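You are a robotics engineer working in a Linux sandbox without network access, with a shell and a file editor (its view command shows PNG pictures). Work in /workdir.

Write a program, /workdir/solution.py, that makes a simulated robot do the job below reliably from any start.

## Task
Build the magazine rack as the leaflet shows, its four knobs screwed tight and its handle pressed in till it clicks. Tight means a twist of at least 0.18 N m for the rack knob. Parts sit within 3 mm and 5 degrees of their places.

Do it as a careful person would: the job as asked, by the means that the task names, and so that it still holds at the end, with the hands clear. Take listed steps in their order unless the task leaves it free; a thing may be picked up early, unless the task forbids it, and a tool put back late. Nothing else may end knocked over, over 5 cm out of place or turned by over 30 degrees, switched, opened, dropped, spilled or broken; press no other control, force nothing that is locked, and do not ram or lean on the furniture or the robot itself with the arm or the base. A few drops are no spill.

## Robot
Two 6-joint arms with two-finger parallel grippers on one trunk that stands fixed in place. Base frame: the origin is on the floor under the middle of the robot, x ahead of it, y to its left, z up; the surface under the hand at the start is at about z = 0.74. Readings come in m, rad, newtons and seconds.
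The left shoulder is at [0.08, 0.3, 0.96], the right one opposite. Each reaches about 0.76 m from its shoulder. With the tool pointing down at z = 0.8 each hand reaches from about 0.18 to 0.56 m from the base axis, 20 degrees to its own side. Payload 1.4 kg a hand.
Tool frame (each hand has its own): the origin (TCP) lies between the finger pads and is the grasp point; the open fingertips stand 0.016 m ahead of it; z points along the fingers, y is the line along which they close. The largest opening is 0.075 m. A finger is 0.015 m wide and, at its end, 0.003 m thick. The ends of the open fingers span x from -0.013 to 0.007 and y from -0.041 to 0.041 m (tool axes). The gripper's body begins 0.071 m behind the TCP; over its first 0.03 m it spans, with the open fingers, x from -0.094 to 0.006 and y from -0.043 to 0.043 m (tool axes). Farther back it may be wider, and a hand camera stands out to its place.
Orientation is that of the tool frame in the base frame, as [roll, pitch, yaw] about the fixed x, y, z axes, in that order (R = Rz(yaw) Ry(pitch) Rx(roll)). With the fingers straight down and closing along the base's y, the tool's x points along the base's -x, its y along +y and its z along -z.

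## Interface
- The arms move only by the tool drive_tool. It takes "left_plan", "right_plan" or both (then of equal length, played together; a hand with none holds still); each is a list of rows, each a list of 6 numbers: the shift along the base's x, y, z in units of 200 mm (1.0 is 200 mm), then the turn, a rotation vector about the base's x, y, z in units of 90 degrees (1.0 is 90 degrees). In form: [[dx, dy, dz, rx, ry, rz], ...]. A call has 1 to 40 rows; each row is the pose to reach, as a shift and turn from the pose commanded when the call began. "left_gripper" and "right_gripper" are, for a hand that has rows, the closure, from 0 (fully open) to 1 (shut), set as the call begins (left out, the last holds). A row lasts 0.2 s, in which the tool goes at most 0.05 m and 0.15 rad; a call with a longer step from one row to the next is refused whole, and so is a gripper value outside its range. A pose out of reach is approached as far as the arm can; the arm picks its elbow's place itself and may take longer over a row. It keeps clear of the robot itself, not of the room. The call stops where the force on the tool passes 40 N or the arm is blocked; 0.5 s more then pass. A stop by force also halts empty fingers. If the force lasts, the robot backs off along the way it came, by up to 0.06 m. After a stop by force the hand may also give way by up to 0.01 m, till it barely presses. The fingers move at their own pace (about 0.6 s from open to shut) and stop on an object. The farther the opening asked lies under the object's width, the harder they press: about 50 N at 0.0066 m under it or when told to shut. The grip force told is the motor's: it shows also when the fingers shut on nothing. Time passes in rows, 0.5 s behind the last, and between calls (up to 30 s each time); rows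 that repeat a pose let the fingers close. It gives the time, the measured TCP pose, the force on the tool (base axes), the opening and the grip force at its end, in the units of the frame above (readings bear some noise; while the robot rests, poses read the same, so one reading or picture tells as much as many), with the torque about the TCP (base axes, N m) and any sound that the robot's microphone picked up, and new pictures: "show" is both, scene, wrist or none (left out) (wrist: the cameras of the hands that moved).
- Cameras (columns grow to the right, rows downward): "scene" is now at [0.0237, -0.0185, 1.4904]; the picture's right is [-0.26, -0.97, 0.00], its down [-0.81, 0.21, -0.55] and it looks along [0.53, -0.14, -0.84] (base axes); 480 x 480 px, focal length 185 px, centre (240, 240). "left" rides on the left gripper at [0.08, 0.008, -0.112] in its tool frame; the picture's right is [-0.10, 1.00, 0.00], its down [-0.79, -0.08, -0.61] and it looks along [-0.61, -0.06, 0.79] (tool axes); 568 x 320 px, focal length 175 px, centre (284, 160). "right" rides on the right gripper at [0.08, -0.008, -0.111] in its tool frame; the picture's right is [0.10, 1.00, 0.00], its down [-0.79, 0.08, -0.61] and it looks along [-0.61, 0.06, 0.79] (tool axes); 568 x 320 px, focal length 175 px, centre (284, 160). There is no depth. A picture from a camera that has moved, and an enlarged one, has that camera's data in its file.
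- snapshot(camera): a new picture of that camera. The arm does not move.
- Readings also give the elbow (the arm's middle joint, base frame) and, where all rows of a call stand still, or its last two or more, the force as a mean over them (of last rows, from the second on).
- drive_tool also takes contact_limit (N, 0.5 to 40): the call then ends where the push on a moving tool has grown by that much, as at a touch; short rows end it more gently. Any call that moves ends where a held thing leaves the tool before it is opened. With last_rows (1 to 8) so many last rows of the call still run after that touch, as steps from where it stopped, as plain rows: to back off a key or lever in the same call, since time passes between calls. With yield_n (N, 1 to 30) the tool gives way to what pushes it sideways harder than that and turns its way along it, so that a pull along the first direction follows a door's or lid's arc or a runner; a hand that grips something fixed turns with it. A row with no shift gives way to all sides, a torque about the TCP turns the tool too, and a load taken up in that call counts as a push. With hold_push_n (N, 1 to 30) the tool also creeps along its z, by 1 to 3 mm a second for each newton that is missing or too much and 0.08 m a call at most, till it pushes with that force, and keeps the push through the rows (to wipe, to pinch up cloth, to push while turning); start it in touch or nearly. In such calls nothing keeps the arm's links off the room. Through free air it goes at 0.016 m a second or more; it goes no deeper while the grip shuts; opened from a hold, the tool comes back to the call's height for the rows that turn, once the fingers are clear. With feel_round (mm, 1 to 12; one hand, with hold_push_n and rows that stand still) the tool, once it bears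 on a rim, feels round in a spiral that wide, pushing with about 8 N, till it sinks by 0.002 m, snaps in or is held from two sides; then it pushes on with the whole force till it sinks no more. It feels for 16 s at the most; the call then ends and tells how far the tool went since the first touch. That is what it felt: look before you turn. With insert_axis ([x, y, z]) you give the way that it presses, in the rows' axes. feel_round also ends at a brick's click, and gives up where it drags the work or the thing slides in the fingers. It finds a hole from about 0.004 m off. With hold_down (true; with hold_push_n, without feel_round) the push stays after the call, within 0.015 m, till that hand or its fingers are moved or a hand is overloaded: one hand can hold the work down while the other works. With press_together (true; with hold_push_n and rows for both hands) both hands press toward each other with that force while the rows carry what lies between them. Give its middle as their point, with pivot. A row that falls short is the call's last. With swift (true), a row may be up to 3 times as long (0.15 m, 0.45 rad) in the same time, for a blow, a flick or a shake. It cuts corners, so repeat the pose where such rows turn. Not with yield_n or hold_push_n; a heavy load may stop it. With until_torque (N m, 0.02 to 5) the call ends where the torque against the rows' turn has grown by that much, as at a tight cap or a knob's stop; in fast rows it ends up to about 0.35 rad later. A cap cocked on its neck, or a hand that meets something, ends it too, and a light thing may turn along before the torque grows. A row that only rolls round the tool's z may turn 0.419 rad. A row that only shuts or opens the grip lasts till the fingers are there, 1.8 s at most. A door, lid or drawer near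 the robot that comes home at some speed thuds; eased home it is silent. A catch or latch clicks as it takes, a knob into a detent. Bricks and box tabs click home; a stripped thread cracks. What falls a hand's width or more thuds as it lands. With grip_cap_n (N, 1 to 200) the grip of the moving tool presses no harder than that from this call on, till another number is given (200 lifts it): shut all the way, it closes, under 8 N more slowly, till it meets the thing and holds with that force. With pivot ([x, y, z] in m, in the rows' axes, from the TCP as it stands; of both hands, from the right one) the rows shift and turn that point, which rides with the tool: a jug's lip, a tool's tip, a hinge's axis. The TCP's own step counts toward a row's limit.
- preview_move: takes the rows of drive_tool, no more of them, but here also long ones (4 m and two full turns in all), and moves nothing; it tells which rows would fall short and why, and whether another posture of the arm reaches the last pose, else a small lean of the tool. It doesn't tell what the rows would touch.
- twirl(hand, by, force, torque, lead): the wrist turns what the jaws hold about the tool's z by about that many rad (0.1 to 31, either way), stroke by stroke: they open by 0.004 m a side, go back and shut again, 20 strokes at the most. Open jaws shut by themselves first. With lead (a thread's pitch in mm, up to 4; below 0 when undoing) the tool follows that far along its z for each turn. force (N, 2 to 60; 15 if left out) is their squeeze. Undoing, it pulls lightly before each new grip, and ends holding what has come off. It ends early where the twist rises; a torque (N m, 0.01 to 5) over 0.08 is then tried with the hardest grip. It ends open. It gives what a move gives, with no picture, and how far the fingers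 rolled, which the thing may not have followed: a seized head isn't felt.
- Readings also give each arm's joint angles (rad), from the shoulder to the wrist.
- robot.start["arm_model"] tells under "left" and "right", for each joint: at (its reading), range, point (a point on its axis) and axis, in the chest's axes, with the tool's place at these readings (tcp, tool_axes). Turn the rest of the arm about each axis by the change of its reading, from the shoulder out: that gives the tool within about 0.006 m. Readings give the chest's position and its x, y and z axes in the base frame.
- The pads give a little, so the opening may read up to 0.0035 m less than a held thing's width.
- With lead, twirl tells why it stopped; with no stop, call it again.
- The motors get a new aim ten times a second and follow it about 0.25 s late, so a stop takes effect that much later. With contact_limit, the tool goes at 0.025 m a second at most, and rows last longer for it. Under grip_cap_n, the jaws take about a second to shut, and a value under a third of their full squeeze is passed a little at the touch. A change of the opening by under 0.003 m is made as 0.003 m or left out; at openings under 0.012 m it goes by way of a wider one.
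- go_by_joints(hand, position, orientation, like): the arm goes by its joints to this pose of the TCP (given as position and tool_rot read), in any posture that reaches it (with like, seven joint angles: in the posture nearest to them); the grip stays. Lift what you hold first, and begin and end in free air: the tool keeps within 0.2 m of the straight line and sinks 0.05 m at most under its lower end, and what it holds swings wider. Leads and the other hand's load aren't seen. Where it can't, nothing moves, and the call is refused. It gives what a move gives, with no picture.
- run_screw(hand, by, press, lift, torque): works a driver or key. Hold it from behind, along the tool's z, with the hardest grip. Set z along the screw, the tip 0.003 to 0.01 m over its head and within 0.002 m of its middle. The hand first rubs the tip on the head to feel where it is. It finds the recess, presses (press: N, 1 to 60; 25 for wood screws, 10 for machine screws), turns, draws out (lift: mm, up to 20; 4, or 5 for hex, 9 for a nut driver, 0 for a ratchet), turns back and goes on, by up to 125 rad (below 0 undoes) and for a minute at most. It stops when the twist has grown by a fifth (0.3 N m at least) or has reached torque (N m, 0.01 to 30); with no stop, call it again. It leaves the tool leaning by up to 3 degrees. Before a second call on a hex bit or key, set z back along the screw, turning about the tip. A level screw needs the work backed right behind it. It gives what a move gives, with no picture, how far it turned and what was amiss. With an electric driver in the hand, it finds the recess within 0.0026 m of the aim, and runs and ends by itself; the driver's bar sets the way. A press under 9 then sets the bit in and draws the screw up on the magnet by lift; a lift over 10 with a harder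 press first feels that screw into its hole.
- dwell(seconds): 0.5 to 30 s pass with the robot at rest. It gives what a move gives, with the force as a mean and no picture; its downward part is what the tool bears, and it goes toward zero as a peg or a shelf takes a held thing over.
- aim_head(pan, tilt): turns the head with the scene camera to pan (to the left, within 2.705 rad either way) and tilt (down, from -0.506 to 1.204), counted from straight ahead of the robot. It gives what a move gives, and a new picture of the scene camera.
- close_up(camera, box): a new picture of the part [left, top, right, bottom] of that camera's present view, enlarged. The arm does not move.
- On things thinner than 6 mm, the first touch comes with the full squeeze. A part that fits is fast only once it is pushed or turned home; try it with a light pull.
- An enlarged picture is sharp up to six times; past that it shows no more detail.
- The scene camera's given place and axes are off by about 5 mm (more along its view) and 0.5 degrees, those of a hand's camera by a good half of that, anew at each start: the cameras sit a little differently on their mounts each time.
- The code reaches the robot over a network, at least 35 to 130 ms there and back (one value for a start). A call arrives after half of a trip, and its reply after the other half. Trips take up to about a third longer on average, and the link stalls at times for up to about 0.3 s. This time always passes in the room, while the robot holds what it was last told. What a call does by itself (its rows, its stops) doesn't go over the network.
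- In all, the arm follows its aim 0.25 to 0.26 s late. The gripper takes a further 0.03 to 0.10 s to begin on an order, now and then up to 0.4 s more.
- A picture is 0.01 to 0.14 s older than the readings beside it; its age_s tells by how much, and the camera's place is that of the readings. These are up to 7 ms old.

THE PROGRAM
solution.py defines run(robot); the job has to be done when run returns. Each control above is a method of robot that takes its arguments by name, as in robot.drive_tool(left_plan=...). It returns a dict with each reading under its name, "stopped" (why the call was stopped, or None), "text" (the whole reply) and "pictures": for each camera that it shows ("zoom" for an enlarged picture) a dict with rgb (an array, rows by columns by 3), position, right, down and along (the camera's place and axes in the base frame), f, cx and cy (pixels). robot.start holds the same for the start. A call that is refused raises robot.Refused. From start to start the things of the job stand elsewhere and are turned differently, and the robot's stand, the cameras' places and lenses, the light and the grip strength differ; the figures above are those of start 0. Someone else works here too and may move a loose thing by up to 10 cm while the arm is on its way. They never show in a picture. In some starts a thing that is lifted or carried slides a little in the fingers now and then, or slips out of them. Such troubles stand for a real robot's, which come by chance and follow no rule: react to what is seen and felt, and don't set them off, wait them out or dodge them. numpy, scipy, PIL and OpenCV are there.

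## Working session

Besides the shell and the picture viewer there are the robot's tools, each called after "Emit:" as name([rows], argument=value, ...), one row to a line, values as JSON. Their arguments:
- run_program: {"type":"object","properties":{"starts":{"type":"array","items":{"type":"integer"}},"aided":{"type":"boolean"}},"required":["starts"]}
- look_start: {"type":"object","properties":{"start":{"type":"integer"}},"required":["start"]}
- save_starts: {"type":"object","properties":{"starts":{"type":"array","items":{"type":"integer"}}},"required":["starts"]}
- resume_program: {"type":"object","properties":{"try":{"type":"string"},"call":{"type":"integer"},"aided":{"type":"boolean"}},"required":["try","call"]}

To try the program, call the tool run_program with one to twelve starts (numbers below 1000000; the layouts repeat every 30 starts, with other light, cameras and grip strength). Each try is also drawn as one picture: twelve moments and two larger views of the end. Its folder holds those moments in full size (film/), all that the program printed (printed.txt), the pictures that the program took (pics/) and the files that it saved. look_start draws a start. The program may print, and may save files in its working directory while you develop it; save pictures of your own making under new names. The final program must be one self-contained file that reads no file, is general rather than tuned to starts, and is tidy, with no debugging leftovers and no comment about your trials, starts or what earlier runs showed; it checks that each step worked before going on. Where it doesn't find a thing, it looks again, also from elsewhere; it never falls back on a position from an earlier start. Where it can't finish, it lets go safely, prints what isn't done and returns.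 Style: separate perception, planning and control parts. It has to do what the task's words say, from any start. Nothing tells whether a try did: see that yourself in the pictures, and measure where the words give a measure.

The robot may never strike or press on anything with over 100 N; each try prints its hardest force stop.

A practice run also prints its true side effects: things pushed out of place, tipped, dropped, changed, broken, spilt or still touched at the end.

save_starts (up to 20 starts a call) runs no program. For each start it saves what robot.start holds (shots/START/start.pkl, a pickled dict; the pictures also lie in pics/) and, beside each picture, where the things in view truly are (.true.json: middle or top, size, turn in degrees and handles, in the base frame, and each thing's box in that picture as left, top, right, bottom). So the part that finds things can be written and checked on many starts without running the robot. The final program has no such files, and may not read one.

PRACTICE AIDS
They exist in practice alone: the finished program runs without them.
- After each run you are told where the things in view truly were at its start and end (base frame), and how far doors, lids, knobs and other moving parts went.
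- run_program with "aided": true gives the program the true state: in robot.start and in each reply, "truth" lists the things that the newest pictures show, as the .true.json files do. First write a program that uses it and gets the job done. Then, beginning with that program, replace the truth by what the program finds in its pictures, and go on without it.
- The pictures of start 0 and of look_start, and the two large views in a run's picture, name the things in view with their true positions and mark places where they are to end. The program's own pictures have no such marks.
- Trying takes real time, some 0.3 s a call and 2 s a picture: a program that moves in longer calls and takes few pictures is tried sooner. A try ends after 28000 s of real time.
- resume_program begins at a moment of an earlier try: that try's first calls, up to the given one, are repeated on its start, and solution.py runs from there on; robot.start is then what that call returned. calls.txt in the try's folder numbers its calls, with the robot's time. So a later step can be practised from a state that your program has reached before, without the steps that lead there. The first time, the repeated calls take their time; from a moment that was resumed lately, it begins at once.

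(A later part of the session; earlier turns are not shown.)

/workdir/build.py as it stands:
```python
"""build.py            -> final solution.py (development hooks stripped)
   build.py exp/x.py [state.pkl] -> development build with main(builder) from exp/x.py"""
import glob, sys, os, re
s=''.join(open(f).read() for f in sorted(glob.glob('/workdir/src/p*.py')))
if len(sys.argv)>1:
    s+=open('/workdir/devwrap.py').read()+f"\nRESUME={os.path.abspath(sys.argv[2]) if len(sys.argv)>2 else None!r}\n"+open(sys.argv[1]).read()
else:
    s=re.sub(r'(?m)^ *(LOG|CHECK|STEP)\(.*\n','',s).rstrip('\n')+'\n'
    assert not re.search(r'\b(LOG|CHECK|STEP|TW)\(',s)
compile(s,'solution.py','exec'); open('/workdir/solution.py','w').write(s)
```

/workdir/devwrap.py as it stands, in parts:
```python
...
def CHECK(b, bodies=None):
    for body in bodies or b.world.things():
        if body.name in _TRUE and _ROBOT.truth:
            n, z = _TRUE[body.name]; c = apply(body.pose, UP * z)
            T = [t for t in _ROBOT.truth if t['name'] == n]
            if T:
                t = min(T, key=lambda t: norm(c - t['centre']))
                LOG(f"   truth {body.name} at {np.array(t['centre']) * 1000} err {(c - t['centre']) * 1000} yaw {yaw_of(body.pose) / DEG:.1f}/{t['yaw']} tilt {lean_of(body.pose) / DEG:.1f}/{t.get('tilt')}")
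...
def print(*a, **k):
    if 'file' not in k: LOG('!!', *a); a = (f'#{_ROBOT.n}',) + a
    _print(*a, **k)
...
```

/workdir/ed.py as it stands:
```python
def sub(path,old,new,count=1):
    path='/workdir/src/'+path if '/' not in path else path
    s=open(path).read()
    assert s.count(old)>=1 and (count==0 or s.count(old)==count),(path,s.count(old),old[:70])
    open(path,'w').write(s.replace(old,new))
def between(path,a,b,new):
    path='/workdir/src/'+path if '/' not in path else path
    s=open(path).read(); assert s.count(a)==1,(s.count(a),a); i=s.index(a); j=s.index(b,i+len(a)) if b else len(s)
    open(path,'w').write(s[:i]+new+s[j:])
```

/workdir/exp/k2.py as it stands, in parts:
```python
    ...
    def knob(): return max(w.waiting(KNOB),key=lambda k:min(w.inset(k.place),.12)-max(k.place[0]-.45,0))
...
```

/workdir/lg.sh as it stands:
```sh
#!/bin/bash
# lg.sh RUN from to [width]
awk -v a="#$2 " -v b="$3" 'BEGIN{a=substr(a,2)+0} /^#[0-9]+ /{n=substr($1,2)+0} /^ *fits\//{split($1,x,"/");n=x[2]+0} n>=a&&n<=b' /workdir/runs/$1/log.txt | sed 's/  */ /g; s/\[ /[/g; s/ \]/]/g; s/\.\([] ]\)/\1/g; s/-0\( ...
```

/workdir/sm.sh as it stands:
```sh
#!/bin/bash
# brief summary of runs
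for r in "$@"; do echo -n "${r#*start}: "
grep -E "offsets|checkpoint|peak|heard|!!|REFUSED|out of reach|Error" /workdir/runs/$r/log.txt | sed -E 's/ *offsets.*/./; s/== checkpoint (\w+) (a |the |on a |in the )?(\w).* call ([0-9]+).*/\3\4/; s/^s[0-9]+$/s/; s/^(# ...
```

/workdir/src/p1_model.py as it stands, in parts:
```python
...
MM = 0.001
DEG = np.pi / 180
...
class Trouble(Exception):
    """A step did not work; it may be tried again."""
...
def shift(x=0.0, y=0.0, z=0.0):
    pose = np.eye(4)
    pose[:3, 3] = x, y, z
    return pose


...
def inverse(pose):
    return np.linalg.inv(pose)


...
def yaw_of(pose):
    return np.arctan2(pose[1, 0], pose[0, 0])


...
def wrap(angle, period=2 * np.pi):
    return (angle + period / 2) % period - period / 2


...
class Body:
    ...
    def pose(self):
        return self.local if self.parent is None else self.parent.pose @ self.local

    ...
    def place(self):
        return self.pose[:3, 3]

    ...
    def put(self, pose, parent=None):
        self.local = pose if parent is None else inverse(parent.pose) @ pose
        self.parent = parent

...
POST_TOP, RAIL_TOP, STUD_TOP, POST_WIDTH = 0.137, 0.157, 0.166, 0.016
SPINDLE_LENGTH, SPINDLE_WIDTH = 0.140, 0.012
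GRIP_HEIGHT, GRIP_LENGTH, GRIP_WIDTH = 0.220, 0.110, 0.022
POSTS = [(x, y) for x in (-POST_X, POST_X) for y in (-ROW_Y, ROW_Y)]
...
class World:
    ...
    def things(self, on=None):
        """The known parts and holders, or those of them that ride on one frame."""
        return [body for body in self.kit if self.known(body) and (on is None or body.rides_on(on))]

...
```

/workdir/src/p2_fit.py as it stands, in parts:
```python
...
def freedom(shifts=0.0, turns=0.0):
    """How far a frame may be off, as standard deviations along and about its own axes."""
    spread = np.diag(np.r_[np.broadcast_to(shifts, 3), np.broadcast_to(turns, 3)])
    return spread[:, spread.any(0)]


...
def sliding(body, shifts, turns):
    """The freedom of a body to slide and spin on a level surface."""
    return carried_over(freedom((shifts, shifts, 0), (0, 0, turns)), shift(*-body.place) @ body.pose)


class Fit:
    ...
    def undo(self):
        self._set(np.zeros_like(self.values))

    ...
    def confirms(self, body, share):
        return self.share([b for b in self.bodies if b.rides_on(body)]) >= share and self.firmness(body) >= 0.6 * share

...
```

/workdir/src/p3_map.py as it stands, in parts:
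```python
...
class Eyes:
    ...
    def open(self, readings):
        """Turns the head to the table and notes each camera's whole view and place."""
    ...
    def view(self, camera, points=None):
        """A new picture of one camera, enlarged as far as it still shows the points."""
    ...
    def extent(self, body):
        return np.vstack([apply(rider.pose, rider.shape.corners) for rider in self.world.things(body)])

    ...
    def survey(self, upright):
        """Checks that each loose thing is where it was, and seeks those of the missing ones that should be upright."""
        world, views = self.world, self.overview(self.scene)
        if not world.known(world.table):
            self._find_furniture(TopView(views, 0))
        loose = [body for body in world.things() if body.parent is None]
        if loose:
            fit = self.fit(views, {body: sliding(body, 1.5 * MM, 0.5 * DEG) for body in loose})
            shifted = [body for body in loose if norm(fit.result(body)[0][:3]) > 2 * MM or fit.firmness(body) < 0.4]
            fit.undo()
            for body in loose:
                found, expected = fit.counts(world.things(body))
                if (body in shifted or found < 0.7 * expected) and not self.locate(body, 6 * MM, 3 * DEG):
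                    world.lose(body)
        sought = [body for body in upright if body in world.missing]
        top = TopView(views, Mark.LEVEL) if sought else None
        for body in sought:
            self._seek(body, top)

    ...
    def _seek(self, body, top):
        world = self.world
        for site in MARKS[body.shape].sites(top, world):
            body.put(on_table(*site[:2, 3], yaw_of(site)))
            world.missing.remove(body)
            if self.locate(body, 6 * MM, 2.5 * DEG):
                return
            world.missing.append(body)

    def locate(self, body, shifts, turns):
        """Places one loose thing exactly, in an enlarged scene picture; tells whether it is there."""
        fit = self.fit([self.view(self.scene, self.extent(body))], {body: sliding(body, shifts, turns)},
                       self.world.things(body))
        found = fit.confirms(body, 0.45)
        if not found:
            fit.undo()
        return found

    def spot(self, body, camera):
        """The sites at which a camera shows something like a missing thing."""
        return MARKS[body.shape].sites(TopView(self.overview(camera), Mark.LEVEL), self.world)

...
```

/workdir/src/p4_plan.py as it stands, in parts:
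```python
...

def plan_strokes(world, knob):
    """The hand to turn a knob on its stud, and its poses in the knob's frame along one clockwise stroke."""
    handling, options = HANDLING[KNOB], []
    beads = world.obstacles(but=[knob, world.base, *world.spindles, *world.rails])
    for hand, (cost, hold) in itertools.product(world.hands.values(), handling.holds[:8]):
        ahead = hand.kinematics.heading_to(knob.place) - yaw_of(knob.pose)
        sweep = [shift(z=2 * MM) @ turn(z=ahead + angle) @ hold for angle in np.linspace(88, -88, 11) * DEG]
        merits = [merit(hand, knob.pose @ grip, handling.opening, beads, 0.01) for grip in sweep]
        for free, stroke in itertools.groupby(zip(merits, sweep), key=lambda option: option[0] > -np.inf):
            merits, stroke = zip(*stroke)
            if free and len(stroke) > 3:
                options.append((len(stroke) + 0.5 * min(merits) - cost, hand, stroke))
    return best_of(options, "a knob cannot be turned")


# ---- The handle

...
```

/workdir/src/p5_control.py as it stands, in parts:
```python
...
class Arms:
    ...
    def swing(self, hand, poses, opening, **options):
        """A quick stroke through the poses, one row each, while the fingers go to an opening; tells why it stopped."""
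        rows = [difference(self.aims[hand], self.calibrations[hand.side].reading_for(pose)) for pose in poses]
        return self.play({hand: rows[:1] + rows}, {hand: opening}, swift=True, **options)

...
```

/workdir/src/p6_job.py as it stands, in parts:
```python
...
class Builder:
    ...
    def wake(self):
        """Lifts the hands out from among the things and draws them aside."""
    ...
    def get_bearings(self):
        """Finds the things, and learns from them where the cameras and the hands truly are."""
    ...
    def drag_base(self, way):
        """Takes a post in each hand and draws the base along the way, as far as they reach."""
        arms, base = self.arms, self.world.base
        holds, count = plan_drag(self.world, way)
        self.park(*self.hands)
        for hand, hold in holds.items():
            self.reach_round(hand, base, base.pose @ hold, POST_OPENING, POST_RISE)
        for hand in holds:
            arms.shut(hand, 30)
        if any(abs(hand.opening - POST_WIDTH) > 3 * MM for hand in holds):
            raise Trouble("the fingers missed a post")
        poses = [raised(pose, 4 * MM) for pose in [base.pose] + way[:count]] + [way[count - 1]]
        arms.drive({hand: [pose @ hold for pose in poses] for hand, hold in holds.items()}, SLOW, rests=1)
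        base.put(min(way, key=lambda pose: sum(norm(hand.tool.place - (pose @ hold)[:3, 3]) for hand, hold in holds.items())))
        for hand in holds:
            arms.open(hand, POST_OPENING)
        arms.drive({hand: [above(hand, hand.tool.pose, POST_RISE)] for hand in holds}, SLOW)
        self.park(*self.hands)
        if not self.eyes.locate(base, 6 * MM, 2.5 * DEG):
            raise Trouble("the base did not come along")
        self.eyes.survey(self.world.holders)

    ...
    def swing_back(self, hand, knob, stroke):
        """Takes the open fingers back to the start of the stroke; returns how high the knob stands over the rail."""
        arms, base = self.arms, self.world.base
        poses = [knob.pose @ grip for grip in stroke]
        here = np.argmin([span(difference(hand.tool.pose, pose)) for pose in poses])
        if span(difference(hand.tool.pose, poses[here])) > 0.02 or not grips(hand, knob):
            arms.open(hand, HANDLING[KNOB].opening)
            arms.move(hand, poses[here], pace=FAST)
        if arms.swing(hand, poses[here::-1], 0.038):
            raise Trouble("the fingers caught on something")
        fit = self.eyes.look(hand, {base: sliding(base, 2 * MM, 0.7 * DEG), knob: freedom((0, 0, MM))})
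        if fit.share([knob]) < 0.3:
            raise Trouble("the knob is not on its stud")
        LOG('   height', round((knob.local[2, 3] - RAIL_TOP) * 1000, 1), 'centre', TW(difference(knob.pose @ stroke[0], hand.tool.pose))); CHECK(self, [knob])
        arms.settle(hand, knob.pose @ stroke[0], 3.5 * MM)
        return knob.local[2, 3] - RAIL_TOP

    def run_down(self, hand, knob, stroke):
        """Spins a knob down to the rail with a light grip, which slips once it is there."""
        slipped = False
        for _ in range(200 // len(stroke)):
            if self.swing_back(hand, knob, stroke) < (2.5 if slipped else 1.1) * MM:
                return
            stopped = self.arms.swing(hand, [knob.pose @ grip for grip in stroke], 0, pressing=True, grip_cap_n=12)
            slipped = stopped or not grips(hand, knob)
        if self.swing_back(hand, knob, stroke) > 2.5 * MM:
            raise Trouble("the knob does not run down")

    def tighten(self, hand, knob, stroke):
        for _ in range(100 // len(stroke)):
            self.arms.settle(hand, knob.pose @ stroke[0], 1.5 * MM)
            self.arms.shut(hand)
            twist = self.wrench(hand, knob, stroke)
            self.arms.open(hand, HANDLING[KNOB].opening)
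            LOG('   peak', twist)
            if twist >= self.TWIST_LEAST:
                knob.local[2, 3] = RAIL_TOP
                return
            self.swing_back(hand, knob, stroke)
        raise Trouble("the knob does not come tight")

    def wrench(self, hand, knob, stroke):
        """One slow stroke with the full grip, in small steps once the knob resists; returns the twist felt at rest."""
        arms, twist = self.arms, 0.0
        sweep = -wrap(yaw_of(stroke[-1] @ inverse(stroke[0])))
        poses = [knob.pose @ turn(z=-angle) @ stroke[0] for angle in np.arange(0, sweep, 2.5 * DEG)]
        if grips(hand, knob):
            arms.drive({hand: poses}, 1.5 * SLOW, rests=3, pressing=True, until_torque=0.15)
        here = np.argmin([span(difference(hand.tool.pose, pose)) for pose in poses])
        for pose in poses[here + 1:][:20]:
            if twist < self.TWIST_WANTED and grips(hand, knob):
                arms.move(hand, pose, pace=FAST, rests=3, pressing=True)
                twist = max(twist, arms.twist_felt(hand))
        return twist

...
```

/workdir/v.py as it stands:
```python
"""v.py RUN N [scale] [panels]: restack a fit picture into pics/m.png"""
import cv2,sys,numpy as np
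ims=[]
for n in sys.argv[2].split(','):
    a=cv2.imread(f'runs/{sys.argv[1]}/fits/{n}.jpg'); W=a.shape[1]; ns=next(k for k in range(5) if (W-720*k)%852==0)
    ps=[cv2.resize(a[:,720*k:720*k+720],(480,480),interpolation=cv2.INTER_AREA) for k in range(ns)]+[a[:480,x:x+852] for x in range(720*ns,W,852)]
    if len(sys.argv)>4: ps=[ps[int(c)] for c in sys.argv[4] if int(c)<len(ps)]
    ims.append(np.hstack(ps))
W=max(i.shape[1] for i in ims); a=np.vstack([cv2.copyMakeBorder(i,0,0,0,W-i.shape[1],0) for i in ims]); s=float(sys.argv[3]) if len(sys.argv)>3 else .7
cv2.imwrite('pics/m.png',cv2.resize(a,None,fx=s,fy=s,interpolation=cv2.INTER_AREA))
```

View /workdir/pics/m.png

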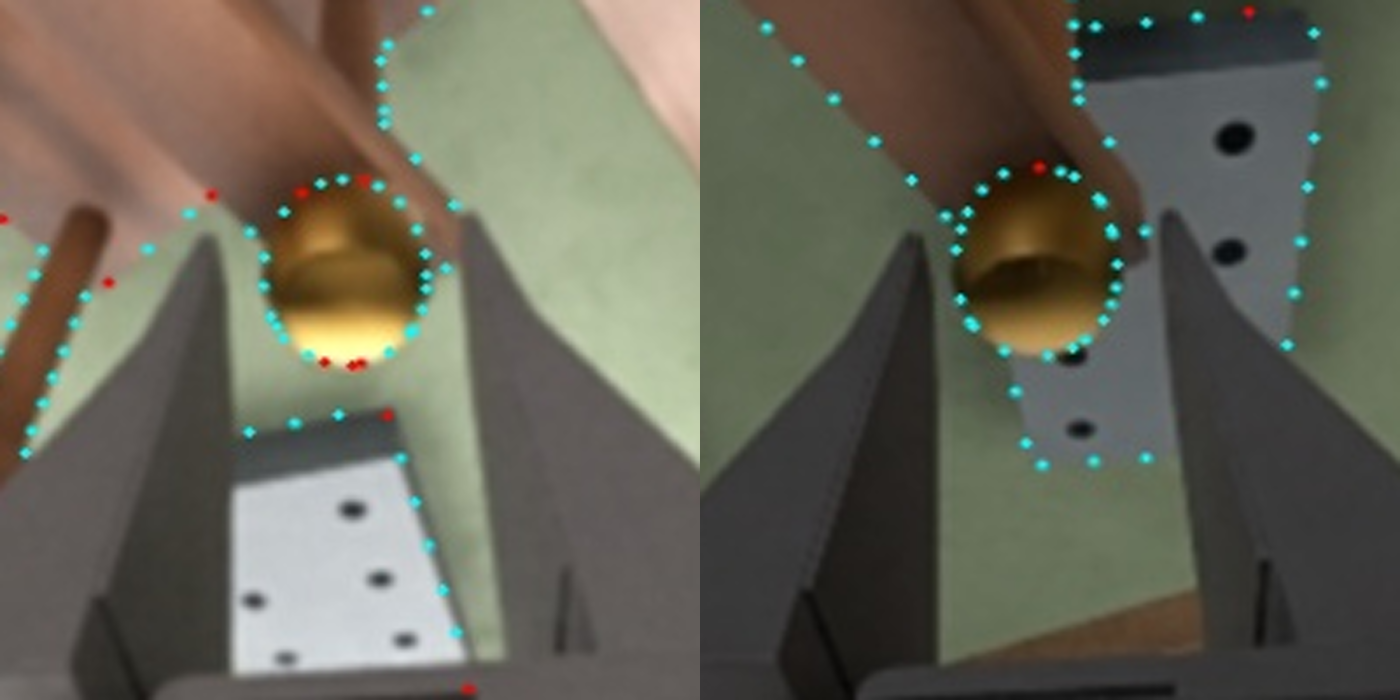

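```bash
cd /workdir && ./sm.sh $(ls runs | grep 021) | sed -E 's/^([0-9]+:).* \.*r[0-9]+ (\.+p)/\1 \2/' | cut -c1-130; for a in "48 522 640" "38 670 775"; do set -- $a; echo "## $1"; ./lg.sh 024_start$1 $2 $3 400 | grep -E "offsets|truth knob|truth base|STOP|touch" | sed -E 's/ yaw.*//; s/ at \[[^]]*\]//; s/^(#[0-9]+).*( F\[[^]]*\]).*STOP.*/\1 \2 STOP/' | tr '\n' ' ' | sed -E 's/ +/ /g; s/ offsets/\noffsets/g' | cut -c1-200 | head -17; echo; done
```

```text
16: b79 ..s..s..s..s..s..s..s..s...r371 ...r404 ! ! <#435 thud, thud, thud> <#436 thud, thud> ..p.0 p.0 p.45 k532 ....p.43 k629 ..
17: ..p.46 k557 ..p.45 k641 ..p.0 p.43 k733 ..p.46 k823 ...<#879 snap> h883 r893 
18: ..p.43 k558 ..p.0 p.0 p.44 k663 ..p.0 p.47 k763 ..p.0 p.0 p.0 p.43 k863 ...<#914 snap> h917 r925 
19: ...p.46 k548 ..p.47 k626 ..p.0 p.46 k720 ....p.43 k815 ...<#869 snap> h873 r883 
30: ..p.43 k706 ...p.51 k795 ....p.0 p.47 k899 ....p.0 p.0 p.0 p.43 k1021 ...<#1073 snap> h1077 r1085 
31: ..p.46 k569 .....p.0 p.46 k677 ..p.0 p.0 p.46 k775 ..p.0 p.0 p.45 k872 ...<#924 snap> h926 r934 
32: ..p.49 k576 ..p.0 p.49 k665 ..p.0 p.0 p.44 k760 ..p.0 p.0 p.44 k857 ...<#907 snap> h909 r917 
33: ....p.45 k552 ..p.0 p.0 p.44 k650 ..p.0 p.43 k744 ..p.0 p.0 p.0 p.0 p.46 k851 .....<#912 snap> h915 r925 
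34: ..p.0 p.0 <reach> p.47 k556 ..p.0 p.43 k646 ..p.0 p.0 p.43 k744 ....p.0 p.43 k854 ...<#907 snap> h910 r920 
37: ..p.0 p.0 p.0 p.45 k586 ..p.0 p.0 p.5 k683 ....p.0 p.0 p.0 p.5 k801 ..p.0 p.44 k889 ...<#939 snap> h942 r950 
45: ..p.45 k534 ....p.47 k636 ..p.43 k722 ....p.0 p.45 k824 ....<#880 snap> h883 r891 
6: ! b111 ...s...s..s..s..s..s..s...s...r428 ....r470 ! ...p.49 k585 ....p.0 p.47 k691 ..p.03 p.46 k784 ! ..p.1 p.46 k892 ...<#944
## 48
 truth base err [4.2 0.7 0] #536 F[-3.8 -1.3 -1.1] STOP touch [-0.4 -0.4 1.6 -0.2 -0.2 -0.3]
offsets [0.5 -1 14.5] 0.4 truth knob err [3.8 1.9 0.5] truth base err [4.5 0.7 0]
offsets [0.1 -1.7 9.5] 0.9 truth knob err [4.4 1.1 0.5] truth base err [4.6 0.6 0]
offsets [1.3 -0.5 12.4] 0.6 truth knob err [3.5 2.4 0.4] truth base err [4.5 0.7 0]
offsets [0.7 -0.2 12.7] 0.1 truth knob err [4 1.7 0.7] truth base err [4.5 0.7 0] #567 F[-4.1 -1.9 -0.9] STOP
offsets [-0.2 -1.5 9.7] 0.3 truth knob err [4.2 1.4 0.7] truth base err [4.4 0.7 0]
offsets [-0.1 -0.7 12.1] 0.1 truth knob err [4.2 2.1 0.1] truth base err [4.5 0.7 0] #579 F[-4.3 -1.4 -0.9] STOP
offsets [-0.3 -1.5 9.6] 0.5 truth knob err [4 2.3 0.6] truth base err [4.5 0.7 0]
offsets [0.9 -2.3 14] 0.4 truth knob err [3.2 1.8 1] truth base err [4.5 0.7 0]
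offsets [1 -0.7 13.2] 0.2 truth knob err [3.3 2.4 0.2] truth base err [4.5 0.7 0] #595 F[-5.6 -3.3 -3.4] STOP
offsets [-0.2 0.8 9] 0.0 truth knob err [4.1 1.7 0] truth base err [4.4 0.7 0]
offsets [-0.7 0.3 13] 0.2 truth knob err [3.6 1.8 0] truth base err [4.4 0.7 0]
offsets [-1.1 -1.6 9.5] 0.7 truth knob err [4.2 1.1 0.5] truth base err [4.5 0.6 0]
offsets [1 -1.7 13.5] 0.4 truth knob err [4 2.1 0.5] truth base err [4.5 0.7 0]
offsets [-0.2 -1.8 13] 0.3 truth knob err [3.8 2.1 0] truth base err [4.4 0.7 0]
offsets [0.7 -0.6 13.6] 0.4 truth knob err [4.7 1.2 0.6] truth base err [4.4 0.7 0]
offsets [-0.8 0.9 6.5] 0.7 truth knob err [3.5 1.6 0.5] truth base err [4.4 0.5 0] truth knob err [3.7 1.1 0.1] 

## 38
 touch [-2.4 1.9 -0.5 0.2 0 -0.1]
offsets [1.2 0.3 15.2] 0.3 truth knob err [-0.9 9.6 0.2] truth base err [1.7 10 0]
offsets [0.1 1 9.6] 0.4 truth knob err [-0.9 10.2 0.6] truth base err [1.8 9.9 0]
offsets [-0.1 1.1 9.9] 0.6 truth knob err [-1.1 9.3 0.9] truth base err [1.7 9.9 0]
offsets [0 0.9 9.7] 0.4 truth knob err [-1 9.2 0.7] truth base err [1.8 10 0]
offsets [0.5 0.8 12.6] 0.2 truth knob err [-0.5 10 0.6] truth base err [1.7 9.9 0]
offsets [-0.1 1.1 9.6] 0.4 truth knob err [0 9.4 0.6] truth base err [1.8 10 0]
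offsets [-1 -0.3 12.1] 0.1 truth knob err [-1 9.3 0.1] truth base err [1.7 9.9 0]
offsets [-1.1 1.1 9.5] 0.1 truth knob err [-0.1 9.4 0.5] truth base err [1.8 10 0]
offsets [1.3 1.2 11.6] 0.1 truth knob err [-0.7 10.1 0.6] truth base err [1.7 9.9 0]
offsets [0.6 -1.1 11.7] 0.2 truth knob err [-0.3 9.9 0.7] truth base err [1.7 9.9 0]
offsets [-0.3 -1.9 9.6] 0.4 truth knob err [-0.2 9.4 0.6] truth base err [1.8 10 0]
offsets [-1 -0.9 10.5] 0.3 truth knob err [-0.2 9.3 0.5] truth base err [1.7 9.9 0]
offsets [-1 -0.7 10.9] 0.3 truth knob err [-0.3 9.5 0.9] truth base err [1.7 9.9 0] 
```

```bash
cd /workdir && ./py - <<'E'
import re,glob,numpy as np,collections
D=collections.defaultdict(list); V=collections.defaultdict(list)
for d in sorted(glob.glob('runs/024_*')):
    t=open(d+'/log.txt').read()
    for l in t.split('\n'):
        if l.startswith('   fits/'):
            nv=l.split(']')[0].count('(')
            for n,f,e,x in re.findall(r'(\w+)\[[^]]*\]\((\d+), (\d+)\)~(\S+)',l):
                D[n,min(nv,3),'hand' in l].append((float(x),int(f)/max(int(e),12),d[-2:]+l.split()[0][4:]))
        if l.startswith('   verify'):
            for n,z,f,e in re.findall(r'(\w+) (\S+) \((\d+), (\d+)\)',l): V[n].append((float(z),int(f)/max(int(e),1)))
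for k,v in sorted(D.items()):
    a=np.array([x[:2] for x in v]); print(k,len(v),'firm',np.percentile(a[:,0],(0,1,10,50)).round(2),'share',np.percentile(a[:,1],(0,1,10,50)).round(2),[x[2] for x in sorted(v)[:3]])
for k,v in V.items(): a=np.array(v); print(k,len(a),np.percentile(a[:,0],(0,5,50,95,100)),np.percentile(a[:,1],(0,5,50)).round(2))
E
```

```text
('base', 1, False) 24 firm [0.43 0.44 0.53 0.92] share [0.48 0.48 0.68 0.95] ['40/7', '44/7', '41/7']
('base', 1, True) 804 firm [0.36 0.46 0.57 0.71] share [0.59 0.62 0.69 0.9 ] ['39/542', '39/545', '39/560']
('base', 2, False) 3 firm [0.86 0.86 0.87 0.9 ] share [0.9  0.9  0.91 0.92] ['44/24', '46/24', '41/24']
('base', 2, True) 99 firm [0.71 0.75 0.81 0.92] share [0.78 0.79 0.84 0.94] ['46/392', '43/624', '43/619']
('base', 3, False) 3 firm [0.95 0.95 0.96 0.98] share [0.96 0.96 0.97 0.99] ['44/22', '46/22', '41/22']
('base', 3, True) 862 firm [0.61 0.68 0.83 0.9 ] share [0.7  0.75 0.85 0.92] ['39/493', '39/500', '39/505']
('handle', 3, True) 74 firm [0.57 0.58 0.62 0.72] share [0.69 0.7  0.74 0.79] ['41/1012', '43/1006', '60/883']
('knob', 1, False) 55 firm [0.07 0.07 0.5  0.69] share [0.   0.   0.67 0.91] ['43/59', '48/103', '40/106']
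('knob', 1, True) 804 firm [0.41 0.52 0.63 0.76] share [0.62 0.7  0.79 0.91] ['40/902', '40/890', '40/1035']
('knob', 2, True) 221 firm [0.04 0.41 0.69 0.82] share [0.   0.62 0.84 0.95] ['43/54', '48/98', '40/988']
('knob', 3, True) 218 firm [0.47 0.51 0.57 0.66] share [0.58 0.61 0.66 0.73] ['41/777', '42/598', '40/540']
('rail', 1, False) 25 firm [0.06 0.18 0.57 0.89] share [0.49 0.57 0.83 0.95] ['46/393', '40/11', '46/14']
('rail', 2, False) 6 firm [0.85 0.85 0.86 0.86] share [0.98 0.98 0.99 1.  ] ['41/24', '41/24', '44/24']
('rail', 2, True) 65 firm [0.01 0.02 0.67 0.85] share [0.   0.   0.9  0.97] ['46/388', '46/392', '66/394']
('rail', 3, False) 3 firm [0.93 0.93 0.93 0.93] share [0.98 0.98 0.98 0.98] ['46/22', '41/22', '44/22']
('rail', 3, True) 147 firm [0.56 0.61 0.75 0.84] share [0.67 0.75 0.83 0.9 ] ['39/457', '43/472', '43/478']
('spindle', 3, True) 411 firm [0.25 0.3  0.5  0.72] share [0.66 0.68 0.81 0.94] ['60/153', '43/234', '38/139']
('stand', 1, True) 21 firm [0.03 0.04 0.07 0.39] share [0.1  0.11 0.13 0.77] ['44/9', '44/10', '46/9']
('stand', 2, True) 43 firm [0.76 0.76 0.79 0.84] share [0.83 0.84 0.85 0.88] ['66/927', '48/163', '48/102']
('stand', 3, True) 12 firm [0.84 0.85 0.89 0.91] share [0.89 0.9  0.9  0.91] ['38/20', '66/20', '44/30']
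('tray', 1, False) 15 firm [0.07 0.08 0.13 0.61] share [0.03 0.03 0.09 0.82] ['41/11', '46/11', '44/11']
('tray', 2, False) 3 firm [0.86 0.86 0.86 0.87] share [0.89 0.89 0.9  0.95] ['41/24', '46/24', '44/24']
('tray', 2, True) 211 firm [0.72 0.74 0.83 0.9 ] share [0.74 0.83 0.92 0.97] ['40/337', '40/225', '60/100']
('tray', 3, False) 3 firm [0.9  0.9  0.9  0.91] share [0.94 0.94 0.95 0.98] ['44/22', '41/22', '46/22']
('tray', 3, True) 12 firm [0.83 0.83 0.86 0.9 ] share [0.79 0.81 0.93 0.97] ['35/20', '40/20', '43/20']
spindle 192 [-1.  -0.7 -0.   0.   0.1] [0.57 0.75 0.93]
rail 48 [-0.9   -0.565 -0.3   -0.     0.1  ] [0.74 0.76 0.89]
handle 24 [-0.5   -0.4    0.55   1.585  1.6  ] [0.72 0.74 0.78]
knob 48 [-2.    -1.165 -0.65  -0.3   -0.1  ] [0.75 0.77 0.87]
```

```bash
cd /workdir && for s in 41 44 46; do echo "## $s"; ./lg.sh 024_start$s 4 28 170 | grep fits | cut -c1-150 | sed -E 's/ +/ /g' | grep -v "knob\[.*~0.[5-9]"; done; ./py v.py 024_start44 8,9 0.5; cp pics/m.png pics/m1.png;  ./py v.py 024_start44 7,10 0.5; ./py - <<'E'
import cv2,numpy as np
ims=[cv2.resize(cv2.imread(f'runs/024_start44/fits/{n}.jpg'),(500,500),interpolation=cv2.INTER_AREA) for n in (7,8,9)]
cv2.imwrite('pics/m.png',np.hstack(ims))
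E
```

```text
## 41
 fits/7 0.1s [(278, 431)] base[1.5 -4.6 0 0 0 0.2](278, 431)~0.53
 fits/8 0.1s [(206, 312)] handle stand[5.5 -7.8 0 0 0 1.5](206, 312)~0.12
 fits/9 0.1s [(208, 311)] handle stand[-6.3 32.2 0 0 0 1.4](208, 311)~0.12
 fits/10 0.1s [(38, 317)] handle stand[20.4 4.8 0 0 0 0](38, 317)~0.32
 fits/11 0.1s [(8, 299)] spindle tray[12.1 6 0 0 0 7.5](8, 299)~0.07
 fits/12 0.1s [(212, 299)] spindle tray[-1.5 5.2 0 0 0 0.7](212, 299)~0.57
 fits/13 0.1s [(98, 116)] rail[-1 0.8 0 0 0 0.8](98, 116)~0.61
 fits/14 0.1s [(102, 117)] rail[-2.4 -0.1 0 0 0 -0.8](102, 117)~0.65
 fits/22 0.5s [(455, 462), (319, 329), (281, 284), (289, 292)] scene[-6.8 -0.3 7.3 -0.3 0.5 -0.3](0, 0) base[-0.5 6.6 0 0 0 0.1](675, 682)~0.98 spindl
 fits/24 0.3s [(327, 362), (249, 256)] base[0.5 0.1 0 0 0 0](230, 241)~0.93 spindle tray[0.2 -0.1 0 0 0 0.1](155, 175)~0.86 rail[0.2 0 0 0 0 -0.1](43,
 fits/25 0.1s [(266, 310)] handle stand[3 -5.9 0 0 0 1.2](266, 310)~0.87
## 44
 fits/7 0.1s [(215, 430)] base[3.2 1.3 0 0 0 -0.8](215, 430)~0.46
 fits/8 0.1s [(173, 328)] handle stand[-10.1 -1.7 0 0 0 -0.3](173, 328)~0.10
 fits/9 0.1s [(69, 325)] handle stand[-6 17.3 0 0 0 0.4](69, 325)~0.03
 fits/10 0.1s [(40, 312)] handle stand[-0.3 -3.4 0 0 0 -0.6](40, 312)~0.07
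 fits/11 0.1s [(29, 267)] spindle tray[-1.1 -15.3 0 0 0 -3.7](29, 267)~0.16
 fits/12 0.1s [(202, 281)] spindle tray[2 -3.7 0 0 0 -0.8](202, 281)~0.28
 fits/13 0.1s [(96, 116)] rail[1.7 0.9 0 0 0 0.1](96, 116)~0.61
 fits/14 0.1s [(98, 118)] rail[0.1 1.2 0 0 0 -0.1](98, 118)~0.60
 fits/22 0.7s [(510, 521), (264, 280), (410, 425), (500, 518)] scene[-4.8 -3.6 -10.1 0.1 0.3 -0.2](0, 0) base[-1.9 -8 0 0 0 0.3](949, 984)~0.95 spindl
 fits/24 0.3s [(281, 304), (294, 306)] base[0.1 0.1 0 0 0 0.1](231, 256)~0.86 spindle tray[-0.1 0.2 0 0 0 0](164, 172)~0.87 rail[0.1 -0.1 0 0 0 -0.1](
 fits/25 0.1s [(302, 326)] handle stand[-2.4 -6.5 0 0 0 0.1](302, 326)~0.84
## 46
 fits/7 0.1s [(285, 376)] base[-2.4 -0.6 0 0 0 0.8](285, 376)~0.53
 fits/8 0.1s [(205, 290)] handle stand[0.6 -1.2 0 0 0 0.1](205, 290)~0.20
 fits/9 0.1s [(43, 314)] handle stand[1.4 -4.3 0 0 0 -0.1](43, 314)~0.07
 fits/10 0.1s [(29, 280)] handle stand[1.1 12.2 0 0 0 -1.6](29, 280)~0.10
 fits/11 0.1s [(22, 261)] spindle tray[2.6 -7.7 0 0 0 0.6](22, 261)~0.11
 fits/12 0.1s [(194, 236)] spindle tray[3.4 -5.8 0 0 0 -0.4](194, 236)~0.44
 fits/13 0.0s [(80, 96)] rail[1.6 1.3 0 0 0 -0.3](80, 96)~0.61
 fits/14 0.1s [(91, 108)] rail[0.5 -0.6 0 0 0 0.8](91, 108)~0.57
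 fits/22 0.7s [(549, 560), (379, 383), (264, 267), (547, 548)] scene[-1.8 0.5 -7.4 0.3 0.1 -0.1](0, 0) base[4.6 0.7 0 0 0 0.1](783, 792)~0.98 spindle 
 fits/24 0.2s [(348, 373), (204, 211)] base[0.1 -0.1 0 0 0 0](220, 238)~0.90 spindle tray[-0.3 -0.1 0 0 0 0](160, 169)~0.87 rail[0 -0.1 0 0 0 -0.1](39
 fits/25 0.1s [(247, 287)] handle stand[4.5 -2.4 0 0 0 0.5](247, 287)~0.81
```

View /workdir/pics/m.png

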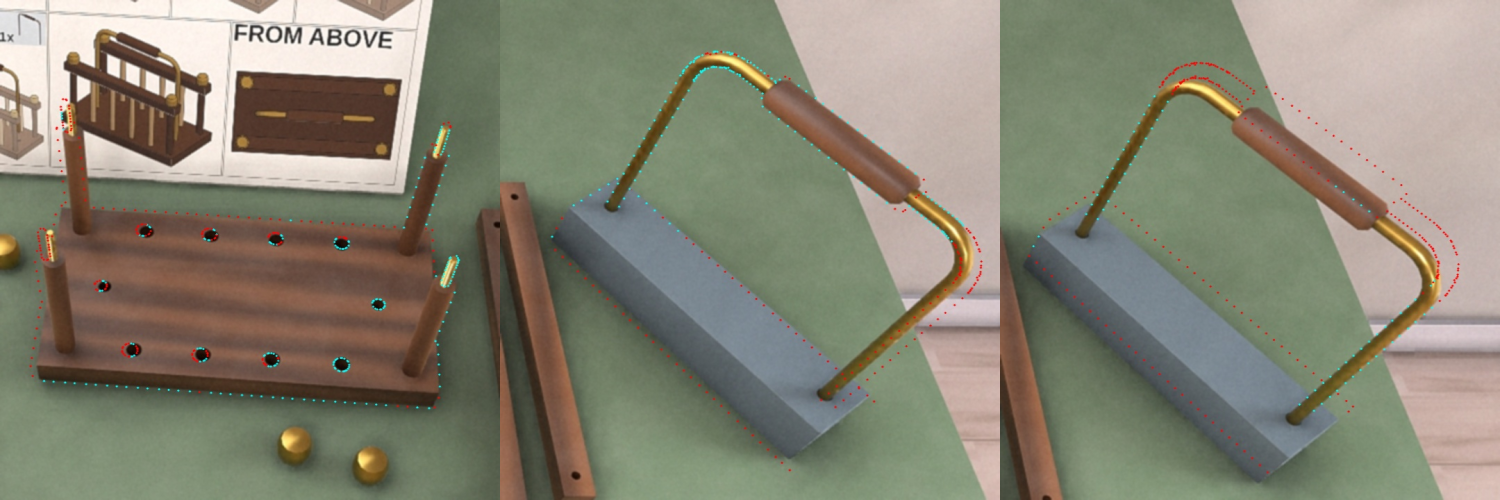

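```bash
cd /workdir && cat > exp/e.py <<'E'
from ed import *
between('p3_map.py','    def locate(self','    def spot(','''    def locate(self, body):
        """Places one loose thing exactly, in an enlarged scene picture; tells whether it is there.

        It may look a little nearer or farther than it is, since the camera's place is least sure along its view.
        """
        sight, level = self.scene.place - body.middle, body.place[2]
        spread = np.c_[sliding(body, 6 * MM, 2.7 * DEG), np.r_[0.007 * sight @ body.pose[:3, :3], 0, 0, 0]]
        fit = self.fit([self.view(self.scene, self.extent(body))], {body: spread}, self.world.things(body))
        found = fit.confirms(body, 0.45)
        body.put(shift(*sight * (level - body.place[2]) / sight[2]) @ body.pose)
        if not found:
            fit.undo()
        return found

''')
sub('p3_map.py','self.locate(body, 6 * MM, 3 * DEG)','self.locate(body)')
sub('p3_map.py','self.locate(body, 6 * MM, 2.5 * DEG)','self.locate(body)')
sub('p6_job.py','self.eyes.locate(base, 6 * MM, 2.5 * DEG)','self.eyes.locate(base)')
between('p6_job.py','    def run_down(','    def tighten(','''    def run_down(self, hand, knob, stroke):
        """Spins a knob down to the rail with a light grip, which slips once it is there."""
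        height = self.swing_back(hand, knob, stroke)
        for _ in range(int(np.ceil(height / THREAD_PITCH * 2 * np.pi / sweep_of(stroke)))):
            self.arms.swing(hand, [knob.pose @ grip for grip in stroke], 0, pressing=True, grip_cap_n=12)
            height = self.swing_back(hand, knob, stroke)
        if height > 4 * MM:
            raise Trouble("the knob does not run down")

''')
sub('p6_job.py','''        sweep = -wrap(yaw_of(stroke[-1] @ inverse(stroke[0])))
''','')
sub('p6_job.py','np.arange(0, sweep, 2.5 * DEG)','np.arange(0, sweep_of(stroke), 2.5 * DEG)')
sub('p6_job.py','knob: freedom((0, 0, MM))','knob: freedom((0, 0, 2 * MM))')
s=open('src/p4_plan.py').read()
a=s.index('def plan_strokes'); b=s.index('# ---- The handle')
s=s[:a]+s[a:b].replace('sweep','poses').replace('grip, handling.opening, beads, 0.01) for grip in','pose, handling.opening, beads, 0.01) for pose in')+'''def sweep_of(stroke):
    return -wrap(yaw_of(stroke[-1] @ inverse(stroke[0])))


'''+s[b:]
open('src/p4_plan.py','w').write(s)
sub('p1_model.py','SPINDLE_LENGTH, SPINDLE_WIDTH = 0.140, 0.012\n','THREAD_PITCH = 1 * MM\nSPINDLE_LENGTH, SPINDLE_WIDTH = 0.140, 0.012\n')
E
./py exp/e.py && cat > exp/g.py <<'E'
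def main(b):
    b.wake(); b.get_bearings(); CHECK(b); print('missing',[m.name for m in b.world.missing])
E
./py build.py exp/g.py; grep -E -A1 "^   height" runs/024_start38/log.txt | grep truth | sed -E 's/.*at \[ *\S+ +\S+ +([0-9]+).*yaw [^/]*\/(\S+) .*/\1:\2/' | head -28 | tr '\n' ' '
```

```text
914:-99.0 913:95.0 913:-65.0 913:130.0 912:-25.0 912:169.0 911:6.0 911:-167.0 910:29.0 910:-139.0 909:65.0 909:-106.0 908:79.0 914:-137.0 913:53.0 913:-104.0 913:94.0 912:-75.0 912:113.0 911:-41.0 911:163.0 910:2.0 910:-168.0 909:27.0 909:-138.0 908:59.0 908:-23.0 914:-18.0 
```

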